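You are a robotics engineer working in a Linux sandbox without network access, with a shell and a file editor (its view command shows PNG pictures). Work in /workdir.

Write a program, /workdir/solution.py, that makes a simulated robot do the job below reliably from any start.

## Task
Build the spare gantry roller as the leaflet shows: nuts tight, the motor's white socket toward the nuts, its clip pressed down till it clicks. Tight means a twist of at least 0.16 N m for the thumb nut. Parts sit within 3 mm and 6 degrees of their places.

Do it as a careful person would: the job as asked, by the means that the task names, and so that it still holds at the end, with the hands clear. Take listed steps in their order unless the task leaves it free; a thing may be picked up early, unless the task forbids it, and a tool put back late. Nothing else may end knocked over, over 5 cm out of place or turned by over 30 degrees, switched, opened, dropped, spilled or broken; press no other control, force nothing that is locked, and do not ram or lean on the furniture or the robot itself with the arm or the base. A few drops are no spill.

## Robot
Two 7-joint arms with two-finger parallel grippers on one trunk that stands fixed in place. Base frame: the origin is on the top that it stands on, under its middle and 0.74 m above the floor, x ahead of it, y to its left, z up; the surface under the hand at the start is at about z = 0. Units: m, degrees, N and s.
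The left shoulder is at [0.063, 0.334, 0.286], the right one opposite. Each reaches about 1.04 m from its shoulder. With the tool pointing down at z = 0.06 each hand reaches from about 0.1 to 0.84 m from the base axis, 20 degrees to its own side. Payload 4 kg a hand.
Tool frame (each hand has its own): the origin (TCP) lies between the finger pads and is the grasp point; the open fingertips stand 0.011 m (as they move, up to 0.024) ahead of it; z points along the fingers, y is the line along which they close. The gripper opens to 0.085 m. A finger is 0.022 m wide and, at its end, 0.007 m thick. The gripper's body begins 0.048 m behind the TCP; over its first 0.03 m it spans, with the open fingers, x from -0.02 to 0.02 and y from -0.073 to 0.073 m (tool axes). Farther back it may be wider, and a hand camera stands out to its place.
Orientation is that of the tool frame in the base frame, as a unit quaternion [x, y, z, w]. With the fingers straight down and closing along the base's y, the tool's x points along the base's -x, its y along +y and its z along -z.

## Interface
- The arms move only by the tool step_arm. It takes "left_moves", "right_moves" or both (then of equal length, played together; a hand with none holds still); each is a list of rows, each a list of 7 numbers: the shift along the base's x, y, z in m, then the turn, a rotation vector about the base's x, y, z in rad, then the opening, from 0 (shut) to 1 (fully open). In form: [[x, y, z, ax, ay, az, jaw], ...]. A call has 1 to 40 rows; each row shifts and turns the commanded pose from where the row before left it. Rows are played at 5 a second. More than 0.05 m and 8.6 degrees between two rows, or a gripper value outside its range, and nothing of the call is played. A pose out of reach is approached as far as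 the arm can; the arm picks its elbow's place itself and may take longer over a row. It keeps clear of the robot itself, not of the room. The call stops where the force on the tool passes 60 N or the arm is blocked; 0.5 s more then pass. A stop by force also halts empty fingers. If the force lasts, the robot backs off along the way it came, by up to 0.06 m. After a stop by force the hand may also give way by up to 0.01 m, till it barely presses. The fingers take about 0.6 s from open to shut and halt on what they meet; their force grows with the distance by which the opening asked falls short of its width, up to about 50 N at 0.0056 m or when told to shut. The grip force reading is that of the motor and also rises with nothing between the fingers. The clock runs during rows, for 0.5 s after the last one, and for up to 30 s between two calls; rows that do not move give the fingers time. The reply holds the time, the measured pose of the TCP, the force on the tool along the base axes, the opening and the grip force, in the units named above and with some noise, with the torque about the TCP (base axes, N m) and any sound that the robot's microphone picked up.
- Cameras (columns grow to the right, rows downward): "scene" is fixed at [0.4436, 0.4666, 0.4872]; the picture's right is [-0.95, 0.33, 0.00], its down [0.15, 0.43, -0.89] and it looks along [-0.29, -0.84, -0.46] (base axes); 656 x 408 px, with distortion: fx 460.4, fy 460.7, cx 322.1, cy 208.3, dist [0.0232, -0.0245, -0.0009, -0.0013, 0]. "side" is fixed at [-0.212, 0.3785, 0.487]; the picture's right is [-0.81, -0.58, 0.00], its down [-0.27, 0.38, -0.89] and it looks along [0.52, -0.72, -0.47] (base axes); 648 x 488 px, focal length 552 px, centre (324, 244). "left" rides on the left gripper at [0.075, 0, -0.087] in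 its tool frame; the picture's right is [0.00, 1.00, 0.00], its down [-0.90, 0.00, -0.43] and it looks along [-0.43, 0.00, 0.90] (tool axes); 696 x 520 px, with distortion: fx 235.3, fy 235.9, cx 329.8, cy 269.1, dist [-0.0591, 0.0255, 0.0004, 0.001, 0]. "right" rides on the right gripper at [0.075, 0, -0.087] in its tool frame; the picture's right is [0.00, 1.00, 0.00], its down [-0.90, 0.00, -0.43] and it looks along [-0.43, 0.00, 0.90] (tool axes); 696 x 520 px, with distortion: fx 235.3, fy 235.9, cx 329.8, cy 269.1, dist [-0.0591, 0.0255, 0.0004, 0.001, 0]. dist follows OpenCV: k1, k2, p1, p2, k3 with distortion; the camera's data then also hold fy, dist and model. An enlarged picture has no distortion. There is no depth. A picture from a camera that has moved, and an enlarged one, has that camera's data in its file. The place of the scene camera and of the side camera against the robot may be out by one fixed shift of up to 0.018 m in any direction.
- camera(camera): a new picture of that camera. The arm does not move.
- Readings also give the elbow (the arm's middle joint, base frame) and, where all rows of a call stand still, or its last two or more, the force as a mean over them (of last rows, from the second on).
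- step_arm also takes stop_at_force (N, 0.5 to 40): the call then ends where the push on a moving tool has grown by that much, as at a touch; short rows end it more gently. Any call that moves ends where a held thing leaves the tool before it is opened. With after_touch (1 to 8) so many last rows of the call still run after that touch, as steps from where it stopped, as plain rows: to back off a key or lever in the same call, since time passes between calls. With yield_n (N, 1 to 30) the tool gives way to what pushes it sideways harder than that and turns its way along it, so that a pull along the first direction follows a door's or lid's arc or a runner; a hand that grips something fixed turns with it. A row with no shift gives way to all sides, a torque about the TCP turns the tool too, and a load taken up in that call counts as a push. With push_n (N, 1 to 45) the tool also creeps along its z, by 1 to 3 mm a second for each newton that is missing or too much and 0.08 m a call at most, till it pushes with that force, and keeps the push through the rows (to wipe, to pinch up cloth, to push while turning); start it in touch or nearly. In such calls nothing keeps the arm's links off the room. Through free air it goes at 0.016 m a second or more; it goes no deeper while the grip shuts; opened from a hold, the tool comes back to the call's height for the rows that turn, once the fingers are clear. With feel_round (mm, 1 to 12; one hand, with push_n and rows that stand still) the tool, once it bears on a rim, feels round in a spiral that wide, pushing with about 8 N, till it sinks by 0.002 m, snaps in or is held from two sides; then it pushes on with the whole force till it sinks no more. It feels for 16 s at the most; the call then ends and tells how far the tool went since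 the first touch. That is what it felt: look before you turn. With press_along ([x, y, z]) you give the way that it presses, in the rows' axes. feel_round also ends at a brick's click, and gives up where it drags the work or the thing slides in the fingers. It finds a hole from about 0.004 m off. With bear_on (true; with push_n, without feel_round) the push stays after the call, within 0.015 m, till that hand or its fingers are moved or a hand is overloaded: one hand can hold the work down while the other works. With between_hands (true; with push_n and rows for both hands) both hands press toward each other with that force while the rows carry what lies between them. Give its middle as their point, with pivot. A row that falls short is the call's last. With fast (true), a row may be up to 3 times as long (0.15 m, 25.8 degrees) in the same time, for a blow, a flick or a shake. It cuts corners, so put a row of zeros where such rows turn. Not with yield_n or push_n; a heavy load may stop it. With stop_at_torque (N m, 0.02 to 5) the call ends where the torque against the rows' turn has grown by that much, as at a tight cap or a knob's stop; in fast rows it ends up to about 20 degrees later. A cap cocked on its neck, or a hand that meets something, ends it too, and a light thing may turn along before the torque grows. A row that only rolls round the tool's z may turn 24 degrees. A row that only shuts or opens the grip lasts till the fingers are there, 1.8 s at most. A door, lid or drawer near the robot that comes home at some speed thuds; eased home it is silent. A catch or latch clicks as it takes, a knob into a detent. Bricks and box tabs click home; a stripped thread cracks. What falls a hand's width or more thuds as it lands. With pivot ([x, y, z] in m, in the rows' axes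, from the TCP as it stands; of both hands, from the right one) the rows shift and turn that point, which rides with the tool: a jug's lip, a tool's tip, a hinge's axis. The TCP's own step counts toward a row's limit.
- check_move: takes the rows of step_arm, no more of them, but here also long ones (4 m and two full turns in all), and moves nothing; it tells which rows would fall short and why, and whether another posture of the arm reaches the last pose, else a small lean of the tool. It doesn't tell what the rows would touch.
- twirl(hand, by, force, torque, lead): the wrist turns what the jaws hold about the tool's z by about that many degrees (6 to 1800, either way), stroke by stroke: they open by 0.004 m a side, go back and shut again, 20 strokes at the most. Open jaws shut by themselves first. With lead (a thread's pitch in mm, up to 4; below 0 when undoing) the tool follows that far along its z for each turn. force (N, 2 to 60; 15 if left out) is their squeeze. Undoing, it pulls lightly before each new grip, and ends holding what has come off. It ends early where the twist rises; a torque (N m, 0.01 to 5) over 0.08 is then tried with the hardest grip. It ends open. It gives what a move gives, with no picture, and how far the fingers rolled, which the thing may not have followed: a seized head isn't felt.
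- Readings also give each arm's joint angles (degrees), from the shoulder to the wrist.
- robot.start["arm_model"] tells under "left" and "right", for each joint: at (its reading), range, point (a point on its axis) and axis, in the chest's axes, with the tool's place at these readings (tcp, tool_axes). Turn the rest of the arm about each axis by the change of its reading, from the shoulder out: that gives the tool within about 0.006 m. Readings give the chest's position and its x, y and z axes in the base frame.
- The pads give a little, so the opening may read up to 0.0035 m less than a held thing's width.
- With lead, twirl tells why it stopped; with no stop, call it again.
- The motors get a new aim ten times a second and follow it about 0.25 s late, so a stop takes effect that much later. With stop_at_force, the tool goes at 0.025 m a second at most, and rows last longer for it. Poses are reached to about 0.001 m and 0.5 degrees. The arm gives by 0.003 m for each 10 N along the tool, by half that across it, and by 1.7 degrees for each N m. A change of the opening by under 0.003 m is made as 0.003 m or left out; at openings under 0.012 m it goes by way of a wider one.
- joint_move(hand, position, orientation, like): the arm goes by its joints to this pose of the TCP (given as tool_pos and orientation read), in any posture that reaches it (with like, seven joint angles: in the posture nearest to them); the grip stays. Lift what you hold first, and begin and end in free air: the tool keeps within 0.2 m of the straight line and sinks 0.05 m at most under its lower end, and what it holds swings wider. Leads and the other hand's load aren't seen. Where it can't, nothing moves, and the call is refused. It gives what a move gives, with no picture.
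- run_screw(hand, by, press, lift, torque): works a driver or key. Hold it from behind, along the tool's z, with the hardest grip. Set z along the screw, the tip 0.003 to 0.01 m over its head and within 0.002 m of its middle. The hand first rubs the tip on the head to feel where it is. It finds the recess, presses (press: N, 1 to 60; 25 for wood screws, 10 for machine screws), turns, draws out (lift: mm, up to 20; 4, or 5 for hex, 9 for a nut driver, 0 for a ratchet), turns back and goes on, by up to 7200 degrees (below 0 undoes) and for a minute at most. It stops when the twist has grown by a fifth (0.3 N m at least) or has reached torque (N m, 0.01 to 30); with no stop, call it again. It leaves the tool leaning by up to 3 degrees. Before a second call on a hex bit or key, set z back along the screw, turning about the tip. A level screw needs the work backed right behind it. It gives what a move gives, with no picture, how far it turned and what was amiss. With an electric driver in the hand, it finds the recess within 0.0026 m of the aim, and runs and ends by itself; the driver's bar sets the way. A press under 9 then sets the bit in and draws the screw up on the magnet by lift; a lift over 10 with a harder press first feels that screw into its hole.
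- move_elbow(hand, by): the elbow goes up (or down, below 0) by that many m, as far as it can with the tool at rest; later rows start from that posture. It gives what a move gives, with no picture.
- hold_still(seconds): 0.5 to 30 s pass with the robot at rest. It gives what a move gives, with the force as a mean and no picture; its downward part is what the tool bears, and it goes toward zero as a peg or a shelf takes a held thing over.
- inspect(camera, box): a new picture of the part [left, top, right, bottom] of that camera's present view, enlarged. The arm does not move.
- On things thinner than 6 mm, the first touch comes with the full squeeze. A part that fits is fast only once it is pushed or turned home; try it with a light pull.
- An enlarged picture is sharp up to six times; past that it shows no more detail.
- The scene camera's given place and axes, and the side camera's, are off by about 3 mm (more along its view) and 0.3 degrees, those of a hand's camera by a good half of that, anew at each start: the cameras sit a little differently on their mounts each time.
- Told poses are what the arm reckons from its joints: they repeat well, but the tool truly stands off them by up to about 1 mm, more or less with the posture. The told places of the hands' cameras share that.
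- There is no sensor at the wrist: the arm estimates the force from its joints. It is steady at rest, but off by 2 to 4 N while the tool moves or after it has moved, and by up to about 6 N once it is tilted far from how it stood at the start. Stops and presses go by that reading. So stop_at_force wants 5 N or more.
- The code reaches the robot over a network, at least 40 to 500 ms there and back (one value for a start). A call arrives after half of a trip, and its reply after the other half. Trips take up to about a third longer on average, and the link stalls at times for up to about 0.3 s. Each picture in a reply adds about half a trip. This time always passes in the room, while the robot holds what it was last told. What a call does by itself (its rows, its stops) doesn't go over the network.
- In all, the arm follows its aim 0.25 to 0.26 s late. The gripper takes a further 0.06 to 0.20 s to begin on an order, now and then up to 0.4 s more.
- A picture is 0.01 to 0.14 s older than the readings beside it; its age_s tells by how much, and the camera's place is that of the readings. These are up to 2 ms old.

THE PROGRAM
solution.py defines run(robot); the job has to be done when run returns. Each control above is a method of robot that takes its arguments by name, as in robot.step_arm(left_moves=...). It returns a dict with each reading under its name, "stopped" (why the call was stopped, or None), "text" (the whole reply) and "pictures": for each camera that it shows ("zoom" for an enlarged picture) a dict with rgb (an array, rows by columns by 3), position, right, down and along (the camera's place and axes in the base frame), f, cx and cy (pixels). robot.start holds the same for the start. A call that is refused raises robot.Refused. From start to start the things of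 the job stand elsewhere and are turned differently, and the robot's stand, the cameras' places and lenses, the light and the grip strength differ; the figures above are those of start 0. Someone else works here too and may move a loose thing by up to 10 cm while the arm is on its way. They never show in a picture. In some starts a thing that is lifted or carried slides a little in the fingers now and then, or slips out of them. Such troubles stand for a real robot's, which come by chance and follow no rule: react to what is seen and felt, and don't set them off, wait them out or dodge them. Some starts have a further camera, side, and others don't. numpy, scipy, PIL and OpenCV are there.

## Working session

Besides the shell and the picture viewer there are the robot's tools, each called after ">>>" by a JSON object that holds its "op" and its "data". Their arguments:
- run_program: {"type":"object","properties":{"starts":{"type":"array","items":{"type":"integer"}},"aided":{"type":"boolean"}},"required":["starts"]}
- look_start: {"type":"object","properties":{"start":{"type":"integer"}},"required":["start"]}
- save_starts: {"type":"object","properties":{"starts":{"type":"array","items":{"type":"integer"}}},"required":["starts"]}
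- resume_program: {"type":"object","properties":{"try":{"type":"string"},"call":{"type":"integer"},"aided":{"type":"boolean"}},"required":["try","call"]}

Start 0 reads:
time_s: 0.0
left_tool_pos: [0.5418, -0.047, 0.314]
left_orientation: [0.0, 1.0, 0.0, 0.0]
left_force: [0.0, 0.0, 0.0]
left_wrist_torque: [0.0, 0.0, 0.0]
left_finger_gap: 0.0853
left_grasp_force: 0.1
left_joint angles: [33.4, 46.4, -15.2, 36.2, 11.1, 98.2, 137.6]
left_elbow: [0.3161, 0.167, 0.5771]
right_tool_pos: [0.472, -0.5341, 0.3281]
right_orientation: [0.001, 1.0, 0.0, 0.0]
right_force: [0.0, 0.0, 0.0]
right_wrist_torque: [0.0, 0.0, 0.0]
right_finger_gap: 0.0853
right_grasp_force: 0.0
right_joint angles: [0.5, 23.3, 41.9, 78.2, -15.4, 84.2, -139.5]
right_elbow: [0.2299, -0.336, 0.671]
chest position: [0.0, -0.0001, 0.2858]
chest axes: [[1.0, -0.0002, 0.0], [0.0002, 1.0, 0.0], [0.0, 0.0, 1.0]]
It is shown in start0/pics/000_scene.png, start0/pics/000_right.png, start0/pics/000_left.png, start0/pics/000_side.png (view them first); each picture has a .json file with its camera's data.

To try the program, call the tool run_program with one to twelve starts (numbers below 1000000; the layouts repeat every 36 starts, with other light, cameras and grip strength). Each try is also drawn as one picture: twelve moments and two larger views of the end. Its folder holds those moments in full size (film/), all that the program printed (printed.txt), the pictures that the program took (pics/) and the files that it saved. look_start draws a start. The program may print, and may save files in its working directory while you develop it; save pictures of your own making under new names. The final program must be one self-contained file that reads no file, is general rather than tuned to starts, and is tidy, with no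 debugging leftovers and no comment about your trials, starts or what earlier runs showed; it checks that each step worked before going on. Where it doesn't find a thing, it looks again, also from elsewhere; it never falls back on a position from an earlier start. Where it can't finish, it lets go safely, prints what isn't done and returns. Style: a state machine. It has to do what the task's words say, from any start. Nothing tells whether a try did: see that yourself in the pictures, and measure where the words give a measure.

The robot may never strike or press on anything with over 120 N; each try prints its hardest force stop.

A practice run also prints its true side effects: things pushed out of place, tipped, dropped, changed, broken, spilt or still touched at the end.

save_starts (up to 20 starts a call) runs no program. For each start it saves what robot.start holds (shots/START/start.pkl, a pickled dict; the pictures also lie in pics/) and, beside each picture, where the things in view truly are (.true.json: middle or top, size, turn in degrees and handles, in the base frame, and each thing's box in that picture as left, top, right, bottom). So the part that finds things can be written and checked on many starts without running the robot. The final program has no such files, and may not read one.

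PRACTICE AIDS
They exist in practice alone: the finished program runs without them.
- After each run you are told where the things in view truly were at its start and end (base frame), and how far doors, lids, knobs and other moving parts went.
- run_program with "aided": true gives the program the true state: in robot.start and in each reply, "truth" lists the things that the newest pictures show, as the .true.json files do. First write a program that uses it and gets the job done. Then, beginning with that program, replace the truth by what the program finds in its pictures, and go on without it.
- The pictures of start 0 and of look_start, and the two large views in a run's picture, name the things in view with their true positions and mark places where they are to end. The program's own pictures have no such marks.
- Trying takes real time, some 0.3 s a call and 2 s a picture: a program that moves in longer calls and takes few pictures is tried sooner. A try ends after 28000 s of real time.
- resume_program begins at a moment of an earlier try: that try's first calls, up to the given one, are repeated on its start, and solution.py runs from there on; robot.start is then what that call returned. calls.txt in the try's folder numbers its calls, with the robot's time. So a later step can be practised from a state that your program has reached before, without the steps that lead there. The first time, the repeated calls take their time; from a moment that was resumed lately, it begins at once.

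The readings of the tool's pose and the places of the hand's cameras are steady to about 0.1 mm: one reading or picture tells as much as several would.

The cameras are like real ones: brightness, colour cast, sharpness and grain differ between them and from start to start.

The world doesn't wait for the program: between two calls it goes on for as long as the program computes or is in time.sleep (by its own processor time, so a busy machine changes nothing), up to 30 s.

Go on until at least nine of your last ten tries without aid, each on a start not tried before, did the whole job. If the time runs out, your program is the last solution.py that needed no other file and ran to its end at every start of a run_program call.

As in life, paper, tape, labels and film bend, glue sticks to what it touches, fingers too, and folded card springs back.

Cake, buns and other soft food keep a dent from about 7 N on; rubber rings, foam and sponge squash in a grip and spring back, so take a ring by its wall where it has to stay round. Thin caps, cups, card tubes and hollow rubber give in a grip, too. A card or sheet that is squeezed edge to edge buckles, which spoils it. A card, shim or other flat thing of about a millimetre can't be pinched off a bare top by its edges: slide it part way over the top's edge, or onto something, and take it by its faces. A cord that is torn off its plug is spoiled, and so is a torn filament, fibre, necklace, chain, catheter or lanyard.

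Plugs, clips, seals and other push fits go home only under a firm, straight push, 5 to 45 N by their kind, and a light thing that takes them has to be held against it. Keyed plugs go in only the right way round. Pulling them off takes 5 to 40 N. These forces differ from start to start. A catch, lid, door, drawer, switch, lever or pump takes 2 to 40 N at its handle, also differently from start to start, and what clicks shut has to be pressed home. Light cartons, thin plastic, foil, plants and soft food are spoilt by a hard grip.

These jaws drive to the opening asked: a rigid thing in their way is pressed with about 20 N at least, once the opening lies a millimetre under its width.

```bash
cd /workdir; ls -laR . | head -50; nproc; free -g; python3 -c "import cv2, scipy, numpy; print(cv2.__version__, scipy.__version__, numpy.__version__)"; for f in start0/pics/*.json; do echo $f; cat $f; echo; done
```

```text
.:
total 16
drwxr-xr-x  4 agent agent 4096 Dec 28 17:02 .
drwxr-xr-x 22 root  root  4096 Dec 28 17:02 ..
drwxr-xr-x  2 agent agent 4096 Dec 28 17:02 pics
drwxr-xr-x  3 agent agent 4096 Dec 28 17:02 start0

./pics:
total 8
drwxr-xr-x 2 agent agent 4096 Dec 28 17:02 .
drwxr-xr-x 4 agent agent 4096 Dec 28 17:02 ..

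./start0:
total 12
drwxr-xr-x 3 agent agent 4096 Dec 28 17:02 .
drwxr-xr-x 4 agent agent 4096 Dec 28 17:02 ..
drwxr-xr-x 2 agent agent 4096 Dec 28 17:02 pics

./start0/pics:
total 1724
drwxr-xr-x 2 agent agent   4096 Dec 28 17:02 .
drwxr-xr-x 3 agent agent   4096 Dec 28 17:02 ..
-rw-r--r-- 1 agent agent    274 Jan  1  1970 000_left.json
-rw-r--r-- 1 agent agent 413967 Jan  1  1970 000_left.png
-rw-r--r-- 1 agent agent    275 Jan  1  1970 000_right.json
-rw-r--r-- 1 agent agent 532368 Jan  1  1970 000_right.png
-rw-r--r-- 1 agent agent    277 Jan  1  1970 000_scene.json
-rw-r--r-- 1 agent agent 362097 Jan  1  1970 000_scene.png
-rw-r--r-- 1 agent agent    195 Jan  1  1970 000_side.json
-rw-r--r-- 1 agent agent 424745 Jan  1  1970 000_side.png
2
               total        used        free      shared  buff/cache   available
Mem:               3           0           3           0           0           3
Swap:              0           0           0
4.12.0 1.16.1 2.3.5
start0/pics/000_left.json
{"position": [0.4657, -0.0473, 0.4016], "right": [0.0006, 1.0, -0.0018], "down": [0.9023, 0.0002, 0.4313], "along": [0.4313, -0.0019, -0.9023], "f": 235.3, "cx": 329.8, "cy": 269.1, "fy": 235.9, "dist": [-0.0591, 0.0255, 0.0004, 0.001, 0], "model": "radial", "age_s": 0.054}
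start0/pics/000_right.json
{"position": [0.3974, -0.5337, 0.4164], "right": [0.0018, 1.0, -0.0024], "down": [0.9026, -0.0006, 0.4306], "along": [0.4306, -0.0029, -0.9026], "f": 235.3, "cx": 329.8, "cy": 269.1, "fy": 235.9, "dist": [-0.0591, 0.0255, 0.0004, 0.001, 0], "model": "radial", "age_s": 0.054}
start0/pics/000_scene.json
{"position": [0.4436, 0.4666, 0.4872], "right": [-0.9457, 0.325, 0.0], "down": [0.1479, 0.4305, -0.8904], "along": [-0.2894, -0.8421, -0.4552], "f": 460.4, "cx": 322.1, "cy": 208.3, "fy": 460.7, "dist": [0.0232, -0.0245, -0.0009, -0.0013, 0], "model": "radial", "age_s": 0.046}
start0/pics/000_side.json
{"position": [-0.212, 0.3785, 0.487], "right": [-0.8126, -0.5829, 0.0], "down": [-0.271, 0.3778, -0.8853], "along": [0.516, -0.7194, -0.465], "f": 552.2, "cx": 324.0, "cy": 244.0, "age_s": 0.039}
```

View /workdir/start0/pics/000_scene.png

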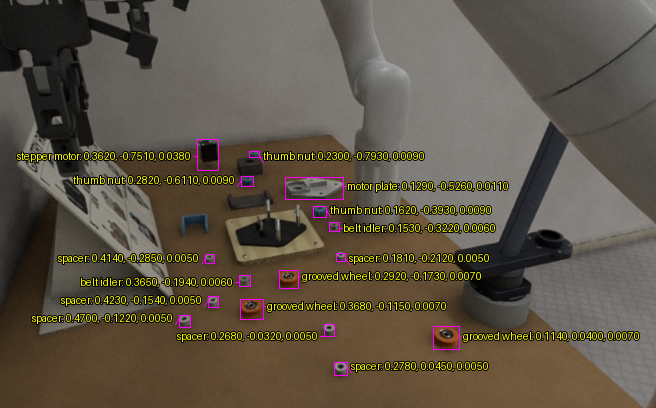

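View /workdir/start0/pics/000_left.png

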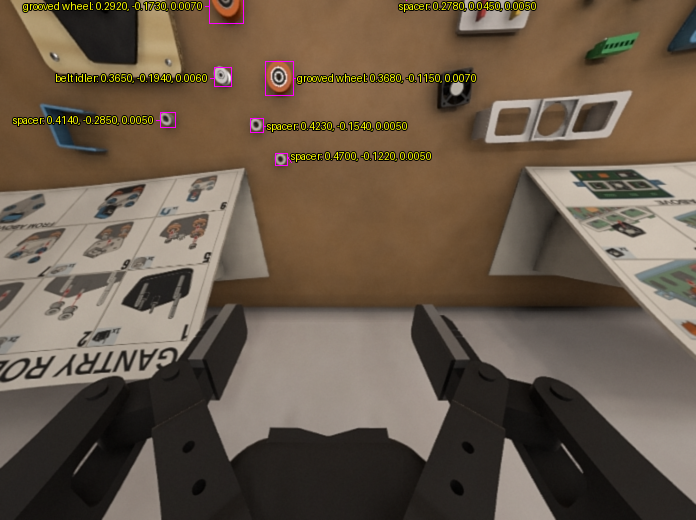

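View /workdir/start0/pics/000_right.png

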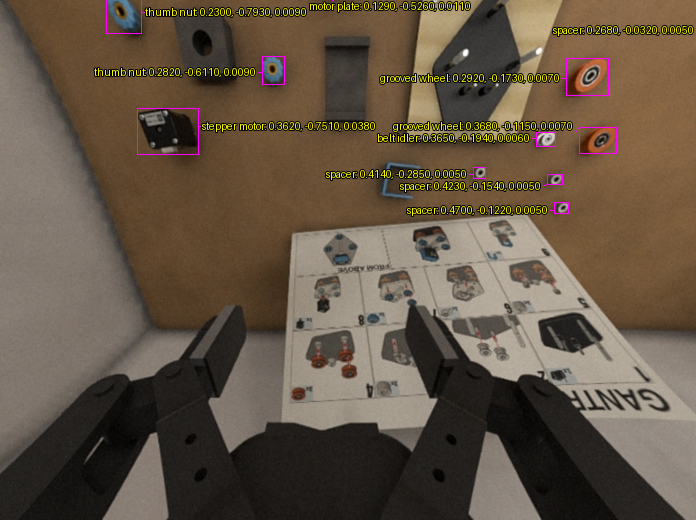

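View /workdir/start0/pics/000_side.png

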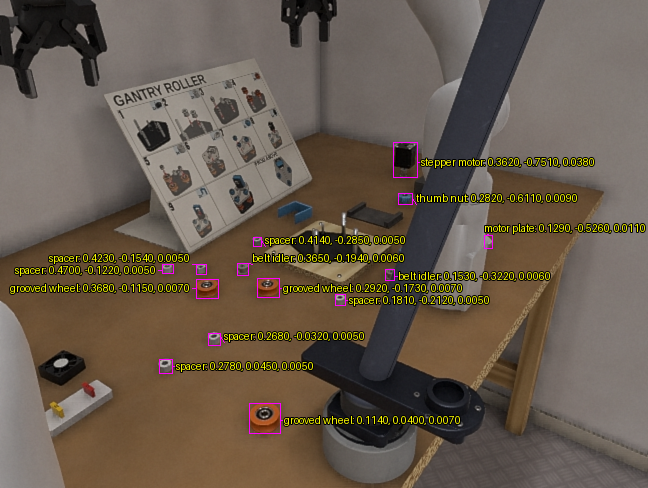

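>>> {"op": "save_starts", "data": {"starts": [0,1,2,3,4,5,6,7,8,9,10,11,12,13,14,15,16,17,18,19]}}

```text
shots/0: start.pkl, pics/000_scene.true.json, pics/000_right.true.json, pics/000_left.true.json, pics/000_side.true.json
shots/1: start.pkl, pics/000_scene.true.json, pics/000_right.true.json, pics/000_left.true.json, pics/000_side.true.json
shots/2: start.pkl, pics/000_scene.true.json, pics/000_right.true.json, pics/000_left.true.json, pics/000_side.true.json
shots/3: start.pkl, pics/000_scene.true.json, pics/000_right.true.json, pics/000_left.true.json, pics/000_side.true.json
shots/4: start.pkl, pics/000_scene.true.json, pics/000_right.true.json, pics/000_left.true.json, pics/000_side.true.json
shots/5: start.pkl, pics/000_scene.true.json, pics/000_right.true.json, pics/000_left.true.json, pics/000_side.true.json
shots/6: start.pkl, pics/000_scene.true.json, pics/000_right.true.json, pics/000_left.true.json, pics/000_side.true.json
shots/7: start.pkl, pics/000_scene.true.json, pics/000_right.true.json, pics/000_left.true.json, pics/000_side.true.json
shots/8: start.pkl, pics/000_scene.true.json, pics/000_right.true.json, pics/000_left.true.json, pics/000_side.true.json
shots/9: start.pkl, pics/000_scene.true.json, pics/000_right.true.json, pics/000_left.true.json, pics/000_side.true.json
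shots/10: start.pkl, pics/000_scene.true.json, pics/000_right.true.json, pics/000_left.true.json, pics/000_side.true.json
shots/11: start.pkl, pics/000_scene.true.json, pics/000_right.true.json, pics/000_left.true.json, pics/000_side.true.json
shots/12: start.pkl, pics/000_scene.true.json, pics/000_right.true.json, pics/000_left.true.json, pics/000_side.true.json
shots/13: start.pkl, pics/000_scene.true.json, pics/000_right.true.json, pics/000_left.true.json, pics/000_side.true.json
shots/14: start.pkl, pics/000_scene.true.json, pics/000_right.true.json, pics/000_left.true.json, pics/000_side.true.json
shots/15: start.pkl, pics/000_scene.true.json, pics/000_right.true.json, pics/000_left.true.json, pics/000_side.true.json
shots/16: start.pkl, pics/000_scene.true.json, pics/000_right.true.json, pics/000_left.true.json, pics/000_side.true.json
shots/17: start.pkl, pics/000_scene.true.json, pics/000_right.true.json, pics/000_left.true.json, pics/000_side.true.json
shots/18: start.pkl, pics/000_scene.true.json, pics/000_right.true.json, pics/000_left.true.json, pics/000_side.true.json
shots/19: start.pkl, pics/000_scene.true.json, pics/000_right.true.json, pics/000_left.true.json, pics/000_side.true.json
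```

```bash
cd /workdir; ls -R shots/0; for f in shots/0/pics/*.true.json; do echo $f; cat $f; echo; done; python3 -c "
import pickle
d=pickle.load(open('shots/0/start.pkl','rb'))
for k,v in d.items():
    if k=='pictures':
        for c,p in v.items(): print(c,{a:(b if a!='rgb' else b.shape) for a,b in p.items()})
    else: print(k,v)
"
```

```text
shots/0:
pics
start.pkl

shots/0/pics:
000_left.json
000_left.png
000_left.true.json
000_right.json
000_right.png
000_right.true.json
000_scene.json
000_scene.png
000_scene.true.json
000_side.json
000_side.png
000_side.true.json
shots/0/pics/000_left.true.json
{"time_s": 0.0, "things": [{"name": "spacer", "centre": [0.278, 0.045, 0.005], "size": [0.016, 0.016, 0.01], "yaw": -119.0, "tilt": 0, "foot_top_z": [0.0, 0.01], "box": [399, -18, 414, -4]}, {"name": "spacer", "centre": [0.423, -0.154, 0.005], "size": [0.016, 0.016, 0.01], "yaw": 155.0, "tilt": 0, "foot_top_z": [0.0, 0.01], "box": [250, 118, 263, 132]}, {"name": "grooved wheel", "centre": [0.368, -0.115, 0.007], "size": [0.034, 0.034, 0.014], "yaw": 115.0, "tilt": 0, "foot_top_z": [0.0, 0.014], "box": [265, 61, 293, 95]}, {"name": "spacer", "centre": [0.268, -0.032, 0.005], "size": [0.016, 0.016, 0.01], "yaw": -90.0, "tilt": 0, "foot_top_z": [0.0, 0.01]}, {"name": "spacer", "centre": [0.47, -0.122, 0.005], "size": [0.016, 0.016, 0.01], "yaw": 147.0, "tilt": 0, "foot_top_z": [0.0, 0.01], "box": [275, 153, 287, 165]}, {"name": "grooved wheel", "centre": [0.292, -0.173, 0.007], "size": [0.034, 0.034, 0.014], "yaw": -19.0, "tilt": 0, "foot_top_z": [0.0, 0.014], "box": [209, -19, 243, 23]}, {"name": "spacer", "centre": [0.414, -0.285, 0.005], "size": [0.016, 0.016, 0.01], "yaw": -145.0, "tilt": 0, "foot_top_z": [0.0, 0.01], "box": [160, 112, 175, 127]}, {"name": "spacer",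 "centre": [0.181, -0.212, 0.005], "size": [0.016, 0.016, 0.01], "yaw": 179.0, "tilt": 0, "foot_top_z": [0.0, 0.01]}, {"name": "grooved wheel", "centre": [0.114, 0.04, 0.007], "size": [0.034, 0.034, 0.014], "yaw": 144.0, "tilt": 0, "foot_top_z": [0.0, 0.014]}, {"name": "belt idler", "centre": [0.153, -0.322, 0.006], "size": [0.018, 0.018, 0.012], "yaw": -116.0, "tilt": 0, "foot_top_z": [0.0, 0.012]}, {"name": "belt idler", "centre": [0.365, -0.194, 0.006], "size": [0.018, 0.018, 0.012], "yaw": -131.0, "tilt": 0, "foot_top_z": [0.0, 0.012], "box": [214, 67, 231, 86]}, {"name": "motor plate", "centre": [0.129, -0.526, 0.011], "size": [0.118, 0.142, 0.022], "yaw": -92.0, "tilt": 0, "foot_top_z": [0.0, 0.022]}, {"name": "stepper motor", "centre": [0.362, -0.751, 0.038], "size": [0.042, 0.048, 0.076], "yaw": 97.0, "tilt": 0, "foot_top_z": [0.0, 0.076]}, {"name": "thumb nut", "centre": [0.162, -0.393, 0.009], "size": [0.029, 0.027, 0.018], "yaw": 62.0, "tilt": 0, "foot_top_z": [0.0, 0.018]}, {"name": "thumb nut", "centre": [0.282, -0.611, 0.009], "size": [0.029, 0.027, 0.018], "yaw": -82.0, "tilt": 0, "foot_top_z": [0.0, 0.018]}, {"name": "thumb nut", "centre": [0.23, -0.793, 0.009], "size": [0.029, 0.027, 0.018], "yaw": 95.0, "tilt": 0, "foot_top_z": [0.0, 0.018]}]}
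shots/0/pics/000_right.true.json
{"time_s": 0.0, "things": [{"name": "spacer", "centre": [0.278, 0.045, 0.005], "size": [0.016, 0.016, 0.01], "yaw": -119.0, "tilt": 0, "foot_top_z": [0.0, 0.01]}, {"name": "spacer", "centre": [0.423, -0.154, 0.005], "size": [0.016, 0.016, 0.01], "yaw": 155.0, "tilt": 0, "foot_top_z": [0.0, 0.01], "box": [547, 174, 562, 184]}, {"name": "grooved wheel", "centre": [0.368, -0.115, 0.007], "size": [0.034, 0.034, 0.014], "yaw": 115.0, "tilt": 0, "foot_top_z": [0.0, 0.014], "box": [579, 127, 616, 153]}, {"name": "spacer", "centre": [0.268, -0.032, 0.005], "size": [0.016, 0.016, 0.01], "yaw": -90.0, "tilt": 0, "foot_top_z": [0.0, 0.01], "box": [713, 17, 758, 48]}, {"name": "spacer", "centre": [0.47, -0.122, 0.005], "size": [0.016, 0.016, 0.01], "yaw": 147.0, "tilt": 0, "foot_top_z": [0.0, 0.01], "box": [554, 202, 568, 213]}, {"name": "grooved wheel", "centre": [0.292, -0.173, 0.007], "size": [0.034, 0.034, 0.014], "yaw": -19.0, "tilt": 0, "foot_top_z": [0.0, 0.014], "box": [566, 58, 608, 95]}, {"name": "spacer", "centre": [0.414, -0.285, 0.005], "size": [0.016, 0.016, 0.01], "yaw": -145.0, "tilt": 0, "foot_top_z": [0.0, 0.01], "box": [473, 167, 485, 178]}, {"name": "spacer", "centre": [0.181, -0.212, 0.005], "size": [0.016, 0.016, 0.01], "yaw": 179.0, "tilt": 0, "foot_top_z": [0.0, 0.01]}, {"name": "grooved wheel", "centre": [0.114, 0.04, 0.007], "size": [0.034, 0.034, 0.014], "yaw": 144.0, "tilt": 0, "foot_top_z": [0.0, 0.014]}, {"name": "belt idler", "centre": [0.153, -0.322, 0.006], "size": [0.018, 0.018, 0.012], "yaw": -116.0, "tilt": 0, "foot_top_z": [0.0, 0.012]}, {"name": "belt idler", "centre": [0.365, -0.194, 0.006], "size": [0.018, 0.018, 0.012], "yaw": -131.0, "tilt": 0, "foot_top_z": [0.0, 0.012], "box": [536, 132, 555, 146]}, {"name":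 "motor plate", "centre": [0.129, -0.526, 0.011], "size": [0.118, 0.142, 0.022], "yaw": -92.0, "tilt": 0, "foot_top_z": [0.0, 0.022], "box": [309, -17, 358, -8]}, {"name": "stepper motor", "centre": [0.362, -0.751, 0.038], "size": [0.042, 0.048, 0.076], "yaw": 97.0, "tilt": 0, "foot_top_z": [0.0, 0.076], "box": [137, 108, 198, 154]}, {"name": "thumb nut", "centre": [0.162, -0.393, 0.009], "size": [0.029, 0.027, 0.018], "yaw": 62.0, "tilt": 0, "foot_top_z": [0.0, 0.018]}, {"name": "thumb nut", "centre": [0.282, -0.611, 0.009], "size": [0.029, 0.027, 0.018], "yaw": -82.0, "tilt": 0, "foot_top_z": [0.0, 0.018], "box": [262, 56, 284, 84]}, {"name": "thumb nut", "centre": [0.23, -0.793, 0.009], "size": [0.029, 0.027, 0.018], "yaw": 95.0, "tilt": 0, "foot_top_z": [0.0, 0.018], "box": [106, -8, 141, 33]}]}
shots/0/pics/000_scene.true.json
{"time_s": 0.0, "things": [{"name": "spacer", "centre": [0.278, 0.045, 0.005], "size": [0.016, 0.016, 0.01], "yaw": -119.0, "tilt": 0, "foot_top_z": [0.0, 0.01], "box": [334, 362, 347, 375]}, {"name": "spacer", "centre": [0.423, -0.154, 0.005], "size": [0.016, 0.016, 0.01], "yaw": 155.0, "tilt": 0, "foot_top_z": [0.0, 0.01], "box": [208, 296, 218, 307]}, {"name": "grooved wheel", "centre": [0.368, -0.115, 0.007], "size": [0.034, 0.034, 0.014], "yaw": 115.0, "tilt": 0, "foot_top_z": [0.0, 0.014], "box": [240, 299, 263, 319]}, {"name": "spacer", "centre": [0.268, -0.032, 0.005], "size": [0.016, 0.016, 0.01], "yaw": -90.0, "tilt": 0, "foot_top_z": [0.0, 0.01], "box": [324, 324, 334, 336]}, {"name": "spacer", "centre": [0.47, -0.122, 0.005], "size": [0.016, 0.016, 0.01], "yaw": 147.0, "tilt": 0, "foot_top_z": [0.0, 0.01], "box": [179, 315, 190, 327]}, {"name": "grooved wheel", "centre": [0.292, -0.173, 0.007], "size": [0.034, 0.034, 0.014], "yaw":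 -19.0, "tilt": 0, "foot_top_z": [0.0, 0.014], "box": [279, 270, 298, 288]}, {"name": "spacer", "centre": [0.414, -0.285, 0.005], "size": [0.016, 0.016, 0.01], "yaw": -145.0, "tilt": 0, "foot_top_z": [0.0, 0.01], "box": [205, 254, 214, 263]}, {"name": "spacer", "centre": [0.181, -0.212, 0.005], "size": [0.016, 0.016, 0.01], "yaw": 179.0, "tilt": 0, "foot_top_z": [0.0, 0.01], "box": [336, 253, 345, 261]}, {"name": "grooved wheel", "centre": [0.114, 0.04, 0.007], "size": [0.034, 0.034, 0.014], "yaw": 144.0, "tilt": 0, "foot_top_z": [0.0, 0.014], "box": [433, 326, 459, 349]}, {"name": "belt idler", "centre": [0.153, -0.322, 0.006], "size": [0.018, 0.018, 0.012], "yaw": -116.0, "tilt": 0, "foot_top_z": [0.0, 0.012], "box": [329, 222, 339, 231]}, {"name": "belt idler", "centre": [0.365, -0.194, 0.006], "size": [0.018, 0.018, 0.012], "yaw": -131.0, "tilt": 0, "foot_top_z": [0.0, 0.012], "box": [239, 275, 250, 286]}, {"name": "motor plate", "centre": [0.129, -0.526, 0.011], "size": [0.118, 0.142, 0.022], "yaw": -92.0, "tilt": 0, "foot_top_z": [0.0, 0.022], "box": [285, 177, 343, 199]}, {"name": "stepper motor", "centre": [0.362, -0.751, 0.038], "size": [0.042, 0.048, 0.076], "yaw": 97.0, "tilt": 0, "foot_top_z": [0.0, 0.076], "box": [197, 139, 218, 170]}, {"name": "thumb nut", "centre": [0.162, -0.393, 0.009], "size": [0.029, 0.027, 0.018], "yaw": 62.0, "tilt": 0, "foot_top_z": [0.0, 0.018], "box": [313, 206, 326, 217]}, {"name": "thumb nut", "centre": [0.282, -0.611, 0.009], "size": [0.029, 0.027, 0.018], "yaw": -82.0, "tilt": 0, "foot_top_z": [0.0, 0.018], "box": [241, 176, 253, 186]}, {"name": "thumb nut", "centre": [0.23, -0.793, 0.009], "size": [0.029, 0.027, 0.018], "yaw": 95.0, "tilt": 0, "foot_top_z": [0.0, 0.018], "box": [249, 151, 259, 157]}]}
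shots/0/pics/000_side.true.json
{"time_s": 0.0, "things": [{"name": "spacer", "centre": [0.278, 0.045, 0.005], "size": [0.016, 0.016, 0.01], "yaw": -119.0, "tilt": 0, "foot_top_z": [0.0, 0.01], "box": [159, 359, 172, 373]}, {"name": "spacer", "centre": [0.423, -0.154, 0.005], "size": [0.016, 0.016, 0.01], "yaw": 155.0, "tilt": 0, "foot_top_z": [0.0, 0.01], "box": [196, 264, 206, 274]}, {"name": "grooved wheel", "centre": [0.368, -0.115, 0.007], "size": [0.034, 0.034, 0.014], "yaw": 115.0, "tilt": 0, "foot_top_z": [0.0, 0.014], "box": [196, 279, 218, 298]}, {"name": "spacer", "centre": [0.268, -0.032, 0.005], "size": [0.016, 0.016, 0.01], "yaw": -90.0, "tilt": 0, "foot_top_z": [0.0, 0.01], "box": [208, 333, 220, 345]}, {"name": "spacer", "centre": [0.47, -0.122, 0.005], "size": [0.016, 0.016, 0.01], "yaw": 147.0, "tilt": 0, "foot_top_z": [0.0, 0.01], "box": [162, 264, 173, 273]}, {"name": "grooved wheel", "centre": [0.292, -0.173, 0.007], "size": [0.034, 0.034, 0.014], "yaw": -19.0, "tilt": 0, "foot_top_z": [0.0, 0.014], "box": [257, 278, 279, 297]}, {"name": "spacer", "centre": [0.414, -0.285, 0.005], "size": [0.016, 0.016, 0.01], "yaw": -145.0, "tilt": 0, "foot_top_z": [0.0, 0.01], "box": [253, 237, 261, 246]}, {"name": "spacer", "centre": [0.181, -0.212, 0.005], "size": [0.016, 0.016, 0.01], "yaw": 179.0, "tilt": 0, "foot_top_z": [0.0, 0.01], "box": [335, 294, 345, 305]}, {"name": "grooved wheel", "centre": [0.114, 0.04, 0.007], "size": [0.034, 0.034, 0.014], "yaw": 144.0, "tilt": 0, "foot_top_z": [0.0, 0.014], "box": [249, 403, 280, 433]}, {"name": "belt idler", "centre": [0.153, -0.322, 0.006], "size": [0.018, 0.018, 0.012], "yaw": -116.0, "tilt": 0, "foot_top_z": [0.0, 0.012], "box": [385, 269, 394, 280]}, {"name": "belt idler", "centre": [0.365, -0.194, 0.006], "size":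 [0.018, 0.018, 0.012], "yaw": -131.0, "tilt": 0, "foot_top_z": [0.0, 0.012], "box": [237, 263, 248, 275]}, {"name": "motor plate", "centre": [0.129, -0.526, 0.011], "size": [0.118, 0.142, 0.022], "yaw": -92.0, "tilt": 0, "foot_top_z": [0.0, 0.022], "box": [484, 235, 492, 248]}, {"name": "stepper motor", "centre": [0.362, -0.751, 0.038], "size": [0.042, 0.048, 0.076], "yaw": 97.0, "tilt": 0, "foot_top_z": [0.0, 0.076], "box": [393, 142, 417, 177]}, {"name": "thumb nut", "centre": [0.162, -0.393, 0.009], "size": [0.029, 0.027, 0.018], "yaw": 62.0, "tilt": 0, "foot_top_z": [0.0, 0.018]}, {"name": "thumb nut", "centre": [0.282, -0.611, 0.009], "size": [0.029, 0.027, 0.018], "yaw": -82.0, "tilt": 0, "foot_top_z": [0.0, 0.018], "box": [398, 193, 412, 204]}, {"name": "thumb nut", "centre": [0.23, -0.793, 0.009], "size": [0.029, 0.027, 0.018], "yaw": 95.0, "tilt": 0, "foot_top_z": [0.0, 0.018]}]}
stopped None
text time_s: 0.0
left_tool_pos: [0.5418, -0.047, 0.314]
left_orientation: [0.0, 1.0, 0.0, 0.0]
left_force: [0.0, 0.0, 0.0]
left_wrist_torque: [0.0, 0.0, 0.0]
left_finger_gap: 0.0853
left_grasp_force: 0.1
left_joint angles: [33.4, 46.4, -15.2, 36.2, 11.1, 98.2, 137.6]
left_elbow: [0.3161, 0.167, 0.5771]
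right_tool_pos: [0.472, -0.5341, 0.3281]
right_orientation: [0.001, 1.0, 0.0, 0.0]
right_force: [0.0, 0.0, 0.0]
right_wrist_torque: [0.0, 0.0, 0.0]
right_finger_gap: 0.0853
right_grasp_force: 0.0
right_joint angles: [0.5, 23.3, 41.9, 78.2, -15.4, 84.2, -139.5]
right_elbow: [0.2299, -0.336, 0.671]
chest position: [0.0, -0.0001, 0.2858]
chest axes: [[1.0, -0.0002, 0.0], [0.0002, 1.0, 0.0], [0.0, 0.0, 1.0]]
time_s 0.0
left_tool_pos [0.5418, -0.047, 0.314]
left_orientation [0.0, 1.0, 0.0, 0.0]
left_force [0.0, 0.0, 0.0]
left_wrist_torque [0.0, 0.0, 0.0]
left_finger_gap 0.0853
left_grasp_force 0.1
left_joint angles [33.4, 46.4, -15.2, 36.2, 11.1, 98.2, 137.6]
left_elbow [0.3161, 0.167, 0.5771]
right_tool_pos [0.472, -0.5341, 0.3281]
right_orientation [0.001, 1.0, 0.0, 0.0]
right_force [0.0, 0.0, 0.0]
right_wrist_torque [0.0, 0.0, 0.0]
right_finger_gap 0.0853
right_grasp_force 0.0
right_joint angles [0.5, 23.3, 41.9, 78.2, -15.4, 84.2, -139.5]
right_elbow [0.2299, -0.336, 0.671]
chest position [0.0, -0.0001, 0.2858]
chest axes [[1.0, -0.0002, 0.0], [0.0002, 1.0, 0.0], [0.0, 0.0, 1.0]]
scene {'position': array([0.4436, 0.4666, 0.4872]), 'right': array([-0.9457,  0.325 ,  0.    ]), 'down': array([ 0.1479,  0.4305, -0.8904]), 'along': array([-0.2894, -0.8421, -0.4552]), 'f': 460.4, 'cx': 322.1, 'cy': 208.3, 'fy': 460.7, 'dist': array([ 0.0232, -0.0245, -0.0009, -0.0013,  0.    ]), 'model': 'radial', 'age_s': 0.046, 'rgb': (408, 656, 3)}
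right {'position': array([ 0.3974, -0.5337,  0.4164]), 'right': array([ 0.0018,  1.    , -0.0024]), 'down': array([ 9.026e-01, -6.000e-04,  4.306e-01]), 'along': array([ 0.4306, -0.0029, -0.9026]), 'f': 235.3, 'cx': 329.8, 'cy': 269.1, 'fy': 235.9, 'dist': array([-0.0591,  0.0255,  0.0004,  0.001 ,  0.    ]), 'model': 'radial', 'age_s': 0.054, 'rgb': (520, 696, 3)}
left {'position': array([ 0.4657, -0.0473,  0.4016]), 'right': array([ 6.0e-04,  1.0e+00, -1.8e-03]), 'down': array([9.023e-01, 2.000e-04, 4.313e-01]), 'along': array([ 0.4313, -0.0019, -0.9023]), 'f': 235.3, 'cx': 329.8, 'cy': 269.1, 'fy': 235.9, 'dist': array([-0.0591,  0.0255,  0.0004,  0.001 ,  0.    ]), 'model': 'radial', 'age_s': 0.054, 'rgb': (520, 696, 3)}
side {'position': array([-0.212 ,  0.3785,  0.487 ]), 'right': array([-0.8126, -0.5829,  0.    ]), 'down': array([-0.271 ,  0.3778, -0.8853]), 'along': array([ 0.516 , -0.7194, -0.465 ]), 'f': 552.2, 'cx': 324.0, 'cy': 244.0, 'age_s': 0.039, 'rgb': (488, 648, 3)}
arm_model {'left': {'at': [33.43, 46.4, -15.19, 36.21, 11.11, 98.25, 137.56], 'range': [[-175.0, 175.0], [-126.0, 126.0], [-175.0, 175.0], [2.0, 145.0], [-175.0, 175.0], [-117.0, 117.0], [-175.0, 175.0]], 'point': [[0.06, 0.33, -0.1283], [0.063, 0.3345, 0.0], [0.1936, 0.2559, 0.1451], [0.3164, 0.1674, 0.2914], [0.4643, 0.0238, 0.3225], [0.5416, -0.0471, 0.3377], [0.5416, -0.0471, 0.1703]], 'axis': [[0.0, 0.0, -1.0], [0.5509, 0.8346, 0.0], [0.6044, -0.399, 0.6896], [0.6825, 0.7059, -0.1898], [0.7305, -0.6677, 0.1435], [0.6746, 0.7382, 0.001], [0.0008, 0.0006, -1.0]], 'slides': [False, False, False, False, False, False, False], 'tcp': [0.5417, -0.047, 0.0282], 'tool_axes': [[-1.0, -0.0003, -0.0008], [-0.0003, 1.0, 0.0006], [0.0008, 0.0006, -1.0]]}, 'right': {'at': [0.51, 23.28, 41.9, 78.2, -15.37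, 84.24, -139.48], 'range': [[-175.0, 175.0], [-126.0, 126.0], [-175.0, 175.0], [2.0, 145.0], [-175.0, 175.0], [-117.0, 117.0], [-175.0, 175.0]], 'point': [[0.06, -0.33, -0.1283], [0.06, -0.3354, 0.0], [0.1432, -0.341, 0.1933], [0.2302, -0.3355, 0.3849], [0.3916, -0.4656, 0.3623], [0.4718, -0.534, 0.3517], [0.4719, -0.5339, 0.1843]], 'axis': [[0.0, 0.0, 1.0], [-0.0088, 1.0, 0.0], [-0.3952, -0.0035, -0.9186], [0.6069, 0.7497, -0.2639], [-0.7558, 0.6471, 0.1], [0.6504, 0.7596, -0.0002], [-0.0001, 0.0004, 1.0]], 'slides': [False, False, False, False, False, False, False], 'tcp': [0.472, -0.534, 0.0422], 'tool_axes': [[-1.0, 0.0008, -0.0001], [0.0008, 1.0, -0.0004], [0.0001, -0.0004, -1.0]]}}
```

>>> {"op": "save_starts", "data": {"starts": [20,21,22,23,24,25,26,27,28,29,30,31,32,33,34,35]}}

```text
shots/20: start.pkl, pics/000_scene.true.json, pics/000_right.true.json, pics/000_left.true.json, pics/000_side.true.json
shots/21: start.pkl, pics/000_scene.true.json, pics/000_right.true.json, pics/000_left.true.json, pics/000_side.true.json
shots/22: start.pkl, pics/000_scene.true.json, pics/000_right.true.json, pics/000_left.true.json, pics/000_side.true.json
shots/23: start.pkl, pics/000_scene.true.json, pics/000_right.true.json, pics/000_left.true.json, pics/000_side.true.json
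shots/24: start.pkl, pics/000_scene.true.json, pics/000_right.true.json, pics/000_left.true.json, pics/000_side.true.json
shots/25: start.pkl, pics/000_scene.true.json, pics/000_right.true.json, pics/000_left.true.json, pics/000_side.true.json
shots/26: start.pkl, pics/000_scene.true.json, pics/000_right.true.json, pics/000_left.true.json, pics/000_side.true.json
shots/27: start.pkl, pics/000_scene.true.json, pics/000_right.true.json, pics/000_left.true.json, pics/000_side.true.json
shots/28: start.pkl, pics/000_scene.true.json, pics/000_right.true.json, pics/000_left.true.json, pics/000_side.true.json
shots/29: start.pkl, pics/000_scene.true.json, pics/000_right.true.json, pics/000_left.true.json, pics/000_side.true.json
shots/30: start.pkl, pics/000_scene.true.json, pics/000_right.true.json, pics/000_left.true.json, pics/000_side.true.json
shots/31: start.pkl, pics/000_scene.true.json, pics/000_right.true.json, pics/000_left.true.json, pics/000_side.true.json
shots/32: start.pkl, pics/000_scene.true.json, pics/000_right.true.json, pics/000_left.true.json, pics/000_side.true.json
shots/33: start.pkl, pics/000_scene.true.json, pics/000_right.true.json, pics/000_left.true.json, pics/000_side.true.json
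shots/34: start.pkl, pics/000_scene.true.json, pics/000_right.true.json, pics/000_left.true.json, pics/000_side.true.json
shots/35: start.pkl, pics/000_scene.true.json, pics/000_right.true.json, pics/000_left.true.json, pics/000_side.true.json
```

```bash
cd /workdir; mkdir -p dev view; cat > dev/overview.py <<'E'
import pickle, json, glob, numpy as np, cv2
np.set_printoptions(precision=3, suppress=True, linewidth=200)
ims=[]
for s in range(36):
    d=pickle.load(open(f'shots/{s}/start.pkl','rb'))
    th={}
    for f in glob.glob(f'shots/{s}/pics/*.true.json'):
        for t in json.load(open(f))['things']:
            th[(t['name'],tuple(t['centre']))]=t
    from collections import Counter
    c=Counter(k[0] for k in th)
    P=np.array([k[1] for k in th])
    print(s, list(d['pictures']), 'L',d['left_tool_pos'],'R',d['right_tool_pos'], list(c.values()), P.min(0),P.max(0), set(t['tilt'] for t in th.values()), min(t['foot_top_z'][0] for t in th.values()))
    im=cv2.cvtColor(d['pictures']['scene']['rgb'],cv2.COLOR_RGB2BGR).copy()
    cv2.putText(im,str(s),(10,30),0,1,(0,255,255),2)
    ims.append(cv2.resize(im,(656,408)))
for k in range(4):
    cv2.imwrite(f'view/sc{k}.png',np.vstack([np.hstack(ims[k*9+r*3:k*9+r*3+3]) for r in range(3)]))
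E
python3 dev/overview.py
```

```text
0 ['scene', 'right', 'left', 'side'] L [0.5418, -0.047, 0.314] R [0.472, -0.5341, 0.3281] [6, 3, 2, 1, 1, 3] [ 0.114 -0.793  0.005] [0.47  0.045 0.038] {0} 0.0
1 ['scene', 'right', 'left', 'side'] L [0.4272, 0.1704, 0.2939] R [0.4382, -0.1409, 0.3473] [6, 3, 2, 1, 1, 3] [ 0.089 -0.488  0.005] [0.382 0.361 0.038] {0} 0.0
2 ['scene', 'right', 'left', 'side'] L [0.4372, 0.5057, 0.3486] R [0.4521, 0.0851, 0.3086] [6, 3, 2, 1, 1, 3] [ 0.096 -0.161  0.005] [0.451 0.512 0.038] {0} 0.0
3 ['scene', 'right', 'left', 'side'] L [0.5392, 0.0665, 0.3067] R [0.4093, -0.3576, 0.3021] [6, 3, 2, 1, 1, 3] [ 0.046 -0.52   0.005] [0.518 0.352 0.038] {0, 10} -0.007
4 ['scene', 'right', 'left', 'side'] L [0.4007, 0.225, 0.3114] R [0.4523, -0.0824, 0.3519] [6, 3, 2, 1, 1, 3] [ 0.077 -0.405  0.005] [0.411 0.37  0.038] {0, 8} 0.0
5 ['scene', 'right', 'left', 'side'] L [0.5359, 0.0899, 0.268] R [0.4535, -0.2983, 0.2873] [6, 3, 2, 1, 1, 3] [ 0.094 -0.383  0.005] [0.46  0.275 0.038] {0, 10} -0.005
6 ['scene', 'right', 'left', 'side'] L [0.5386, 0.0721, 0.3064] R [0.4396, -0.3193, 0.2807] [6, 3, 2, 1, 1, 3] [ 0.097 -0.461  0.005] [0.471 0.313 0.038] {0, 9} -0.001
7 ['scene', 'right', 'left', 'side'] L [0.4333, 0.1534, 0.3295] R [0.4962, -0.2224, 0.3074] [6, 3, 2, 1, 1, 3] [ 0.097 -0.419  0.005] [0.43  0.296 0.024] {0, 90, 11} -0.005
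8 ['scene', 'right', 'left', 'side'] L [0.4215, 0.1837, 0.2921] R [0.443, -0.1231, 0.2641] [6, 3, 2, 1, 1, 3] [ 0.065 -0.52   0.005] [0.492 0.291 0.038] {0, 13} -0.002
9 ['scene', 'right', 'left', 'side'] L [0.4372, 0.1414, 0.3063] R [0.4495, -0.3062, 0.3375] [6, 3, 2, 1, 1, 3] [ 0.042 -0.507  0.005] [0.544 0.319 0.038] {0, 12} -0.006
10 ['scene', 'right', 'left', 'side'] L [0.5383, -0.0691, 0.2873] R [0.4769, -0.5818, 0.2458] [6, 3, 2, 1, 1, 3] [ 0.075 -0.607  0.005] [0.435 0.252 0.038] {0, 9} -0.006
11 ['scene', 'right', 'left', 'side'] L [0.4614, 0.2885, 0.3321] R [0.499, -0.2154, 0.2717] [6, 3, 2, 1, 1, 3] [ 0.133 -0.433  0.005] [0.399 0.345 0.038] {0, 2} -0.001
12 ['scene', 'right', 'left', 'side'] L [0.432, 0.1589, 0.2575] R [0.4896, -0.2373, 0.3092] [6, 3, 2, 1, 1, 3] [ 0.044 -0.286  0.005] [0.432 0.297 0.024] {0, 9, 90} -0.001
13 ['scene', 'right', 'left', 'side'] L [0.4504, 0.0932, 0.2436] R [0.3838, -0.2536, 0.3497] [6, 3, 2, 1, 1, 3] [ 0.018 -0.483  0.005] [0.419 0.339 0.038] {0} 0.0
14 ['scene', 'right', 'left', 'side'] L [0.4666, 0.2783, 0.2641] R [0.4345, -0.1504, 0.2704] [6, 3, 2, 1, 1, 3] [ 0.007 -0.342  0.005] [0.387 0.282 0.038] {0, 8} 0.0
15 ['scene', 'right', 'left', 'side'] L [0.4244, 0.1772, 0.3156] R [0.4341, -0.1523, 0.3076] [6, 3, 2, 1, 1, 3] [ 0.102 -0.43   0.005] [0.501 0.285 0.038] {0} 0.0
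16 ['scene', 'right', 'left', 'side'] L [0.3751, -0.0301, 0.3496] R [0.4027, -0.48, 0.2859] [6, 3, 2, 1, 1, 3] [ 0.102 -0.806  0.005] [ 0.509 -0.014  0.038] {0} 0.0
17 ['scene', 'right', 'left', 'side'] L [0.4781, 0.5485, 0.2465] R [0.3733, 0.0477, 0.3227] [6, 3, 2, 1, 1, 3] [ 0.073 -0.238  0.005] [0.505 0.545 0.038] {0, 10} -0.005
18 ['scene', 'right', 'left', 'side'] L [0.39, 0.4442, 0.3351] R [0.3761, -0.0001, 0.2433] [6, 3, 2, 1, 1, 3] [ 0.122 -0.255  0.005] [0.497 0.564 0.038] {0, 10} -0.004
19 ['scene', 'right', 'left', 'side'] L [0.5433, -0.0039, 0.3011] R [0.4569, -0.5976, 0.2483] [6, 3, 2, 1, 1, 3] [ 0.049 -0.622  0.005] [0.392 0.076 0.038] {0} 0.0
20 ['scene', 'right', 'left', 'side'] L [0.4356, 0.1495, 0.2836] R [0.428, -0.1687, 0.3185] [6, 3, 2, 1, 1, 3] [ 0.037 -0.412  0.005] [0.518 0.294 0.038] {0, 8} 0.0
21 ['scene', 'right', 'left', 'side'] L [0.4202, 0.1878, 0.3337] R [0.4517, -0.0851, 0.2467] [6, 3, 2, 1, 1, 3] [ 0.081 -0.495  0.005] [0.444 0.367 0.038] {0} 0.0
22 ['scene', 'right', 'left', 'side'] L [0.3694, 0.0707, 0.3453] R [0.4589, -0.2914, 0.3449] [6, 3, 2, 1, 1, 3] [ 0.107 -0.352  0.005] [0.464 0.314 0.038] {0} 0.0
23 ['scene', 'right', 'left', 'side'] L [0.4496, 0.0988, 0.2683] R [0.4578, -0.2932, 0.3138] [6, 3, 2, 1, 1, 3] [ 0.044 -0.349  0.005] [0.556 0.256 0.038] {0} 0.0
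24 ['scene', 'right', 'left', 'side'] L [0.3698, 0.2739, 0.3322] R [0.4549, -0.068, 0.2719] [6, 3, 2, 1, 1, 3] [ 0.029 -0.222  0.005] [0.468 0.449 0.038] {0, 9} -0.001
25 ['scene', 'right', 'left', 'side'] L [0.4536, -0.0761, 0.3381] R [0.4133, -0.6393, 0.2673] [6, 3, 2, 1, 1, 3] [ 0.145 -0.687  0.005] [0.504 0.149 0.038] {0, 13} -0.008
26 ['scene', 'right', 'left', 'side'] L [0.5195, 0.1603, 0.2449] R [0.4813, -0.2529, 0.3315] [6, 3, 2, 1, 1, 3] [ 0.022 -0.369  0.005] [0.494 0.333 0.024] {0, 10, 90} -0.002
27 ['scene', 'right', 'left', 'side'] L [0.5429, 0.0245, 0.3365] R [0.3928, -0.375, 0.3017] [6, 3, 2, 1, 1, 3] [ 0.111 -0.524  0.005] [0.439 0.293 0.038] {0} 0.0
28 ['scene', 'right', 'left', 'side'] L [0.3754, -0.0233, 0.2761] R [0.429, -0.4568, 0.2488] [6, 3, 2, 1, 1, 3] [ 0.1   -0.67   0.005] [0.468 0.143 0.038] {0, 12} -0.005
29 ['scene', 'right', 'left', 'side'] L [0.5371, 0.0809, 0.3432] R [0.4867, -0.3949, 0.2504] [6, 3, 2, 1, 1, 3] [ 0.071 -0.394  0.005] [0.442 0.268 0.038] {0, 11} -0.005
30 ['scene', 'right', 'left', 'side'] L [0.4463, 0.4525, 0.305] R [0.3722, 0.0485, 0.2679] [6, 3, 2, 1, 1, 3] [ 0.13  -0.233  0.005] [0.404 0.48  0.038] {0, 11} -0.003
31 ['scene', 'right', 'left', 'side'] L [0.3764, -0.0099, 0.2462] R [0.4575, -0.5976, 0.2442] [6, 3, 2, 1, 1, 3] [ 0.061 -0.788  0.005] [0.481 0.085 0.038] {0, 15} -0.004
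32 ['scene', 'right', 'left', 'side'] L [0.3724, -0.0526, 0.3345] R [0.3422, -0.5051, 0.3532] [6, 3, 2, 1, 1, 3] [ 0.066 -0.626  0.005] [0.384 0.039 0.038] {0, 8} 0.0
33 ['scene', 'right', 'left', 'side'] L [0.4256, 0.1749, 0.3076] R [0.5035, -0.2044, 0.2779] [6, 3, 2, 1, 1, 3] [ 0.004 -0.267  0.005] [0.461 0.347 0.038] {0, 10} -0.005
34 ['scene', 'right', 'left', 'side'] L [0.4334, 0.1542, 0.2764] R [0.4724, -0.2682, 0.3051] [6, 3, 2, 1, 1, 3] [ 0.038 -0.471  0.005] [0.458 0.34  0.038] {0} 0.0
35 ['scene', 'right', 'left', 'side'] L [0.5369, -0.0831, 0.3051] R [0.466, -0.5104, 0.3338] [6, 3, 2, 1, 1, 3] [ 0.037 -0.616  0.005] [ 0.439 -0.052  0.038] {0, 7} -0.001
```

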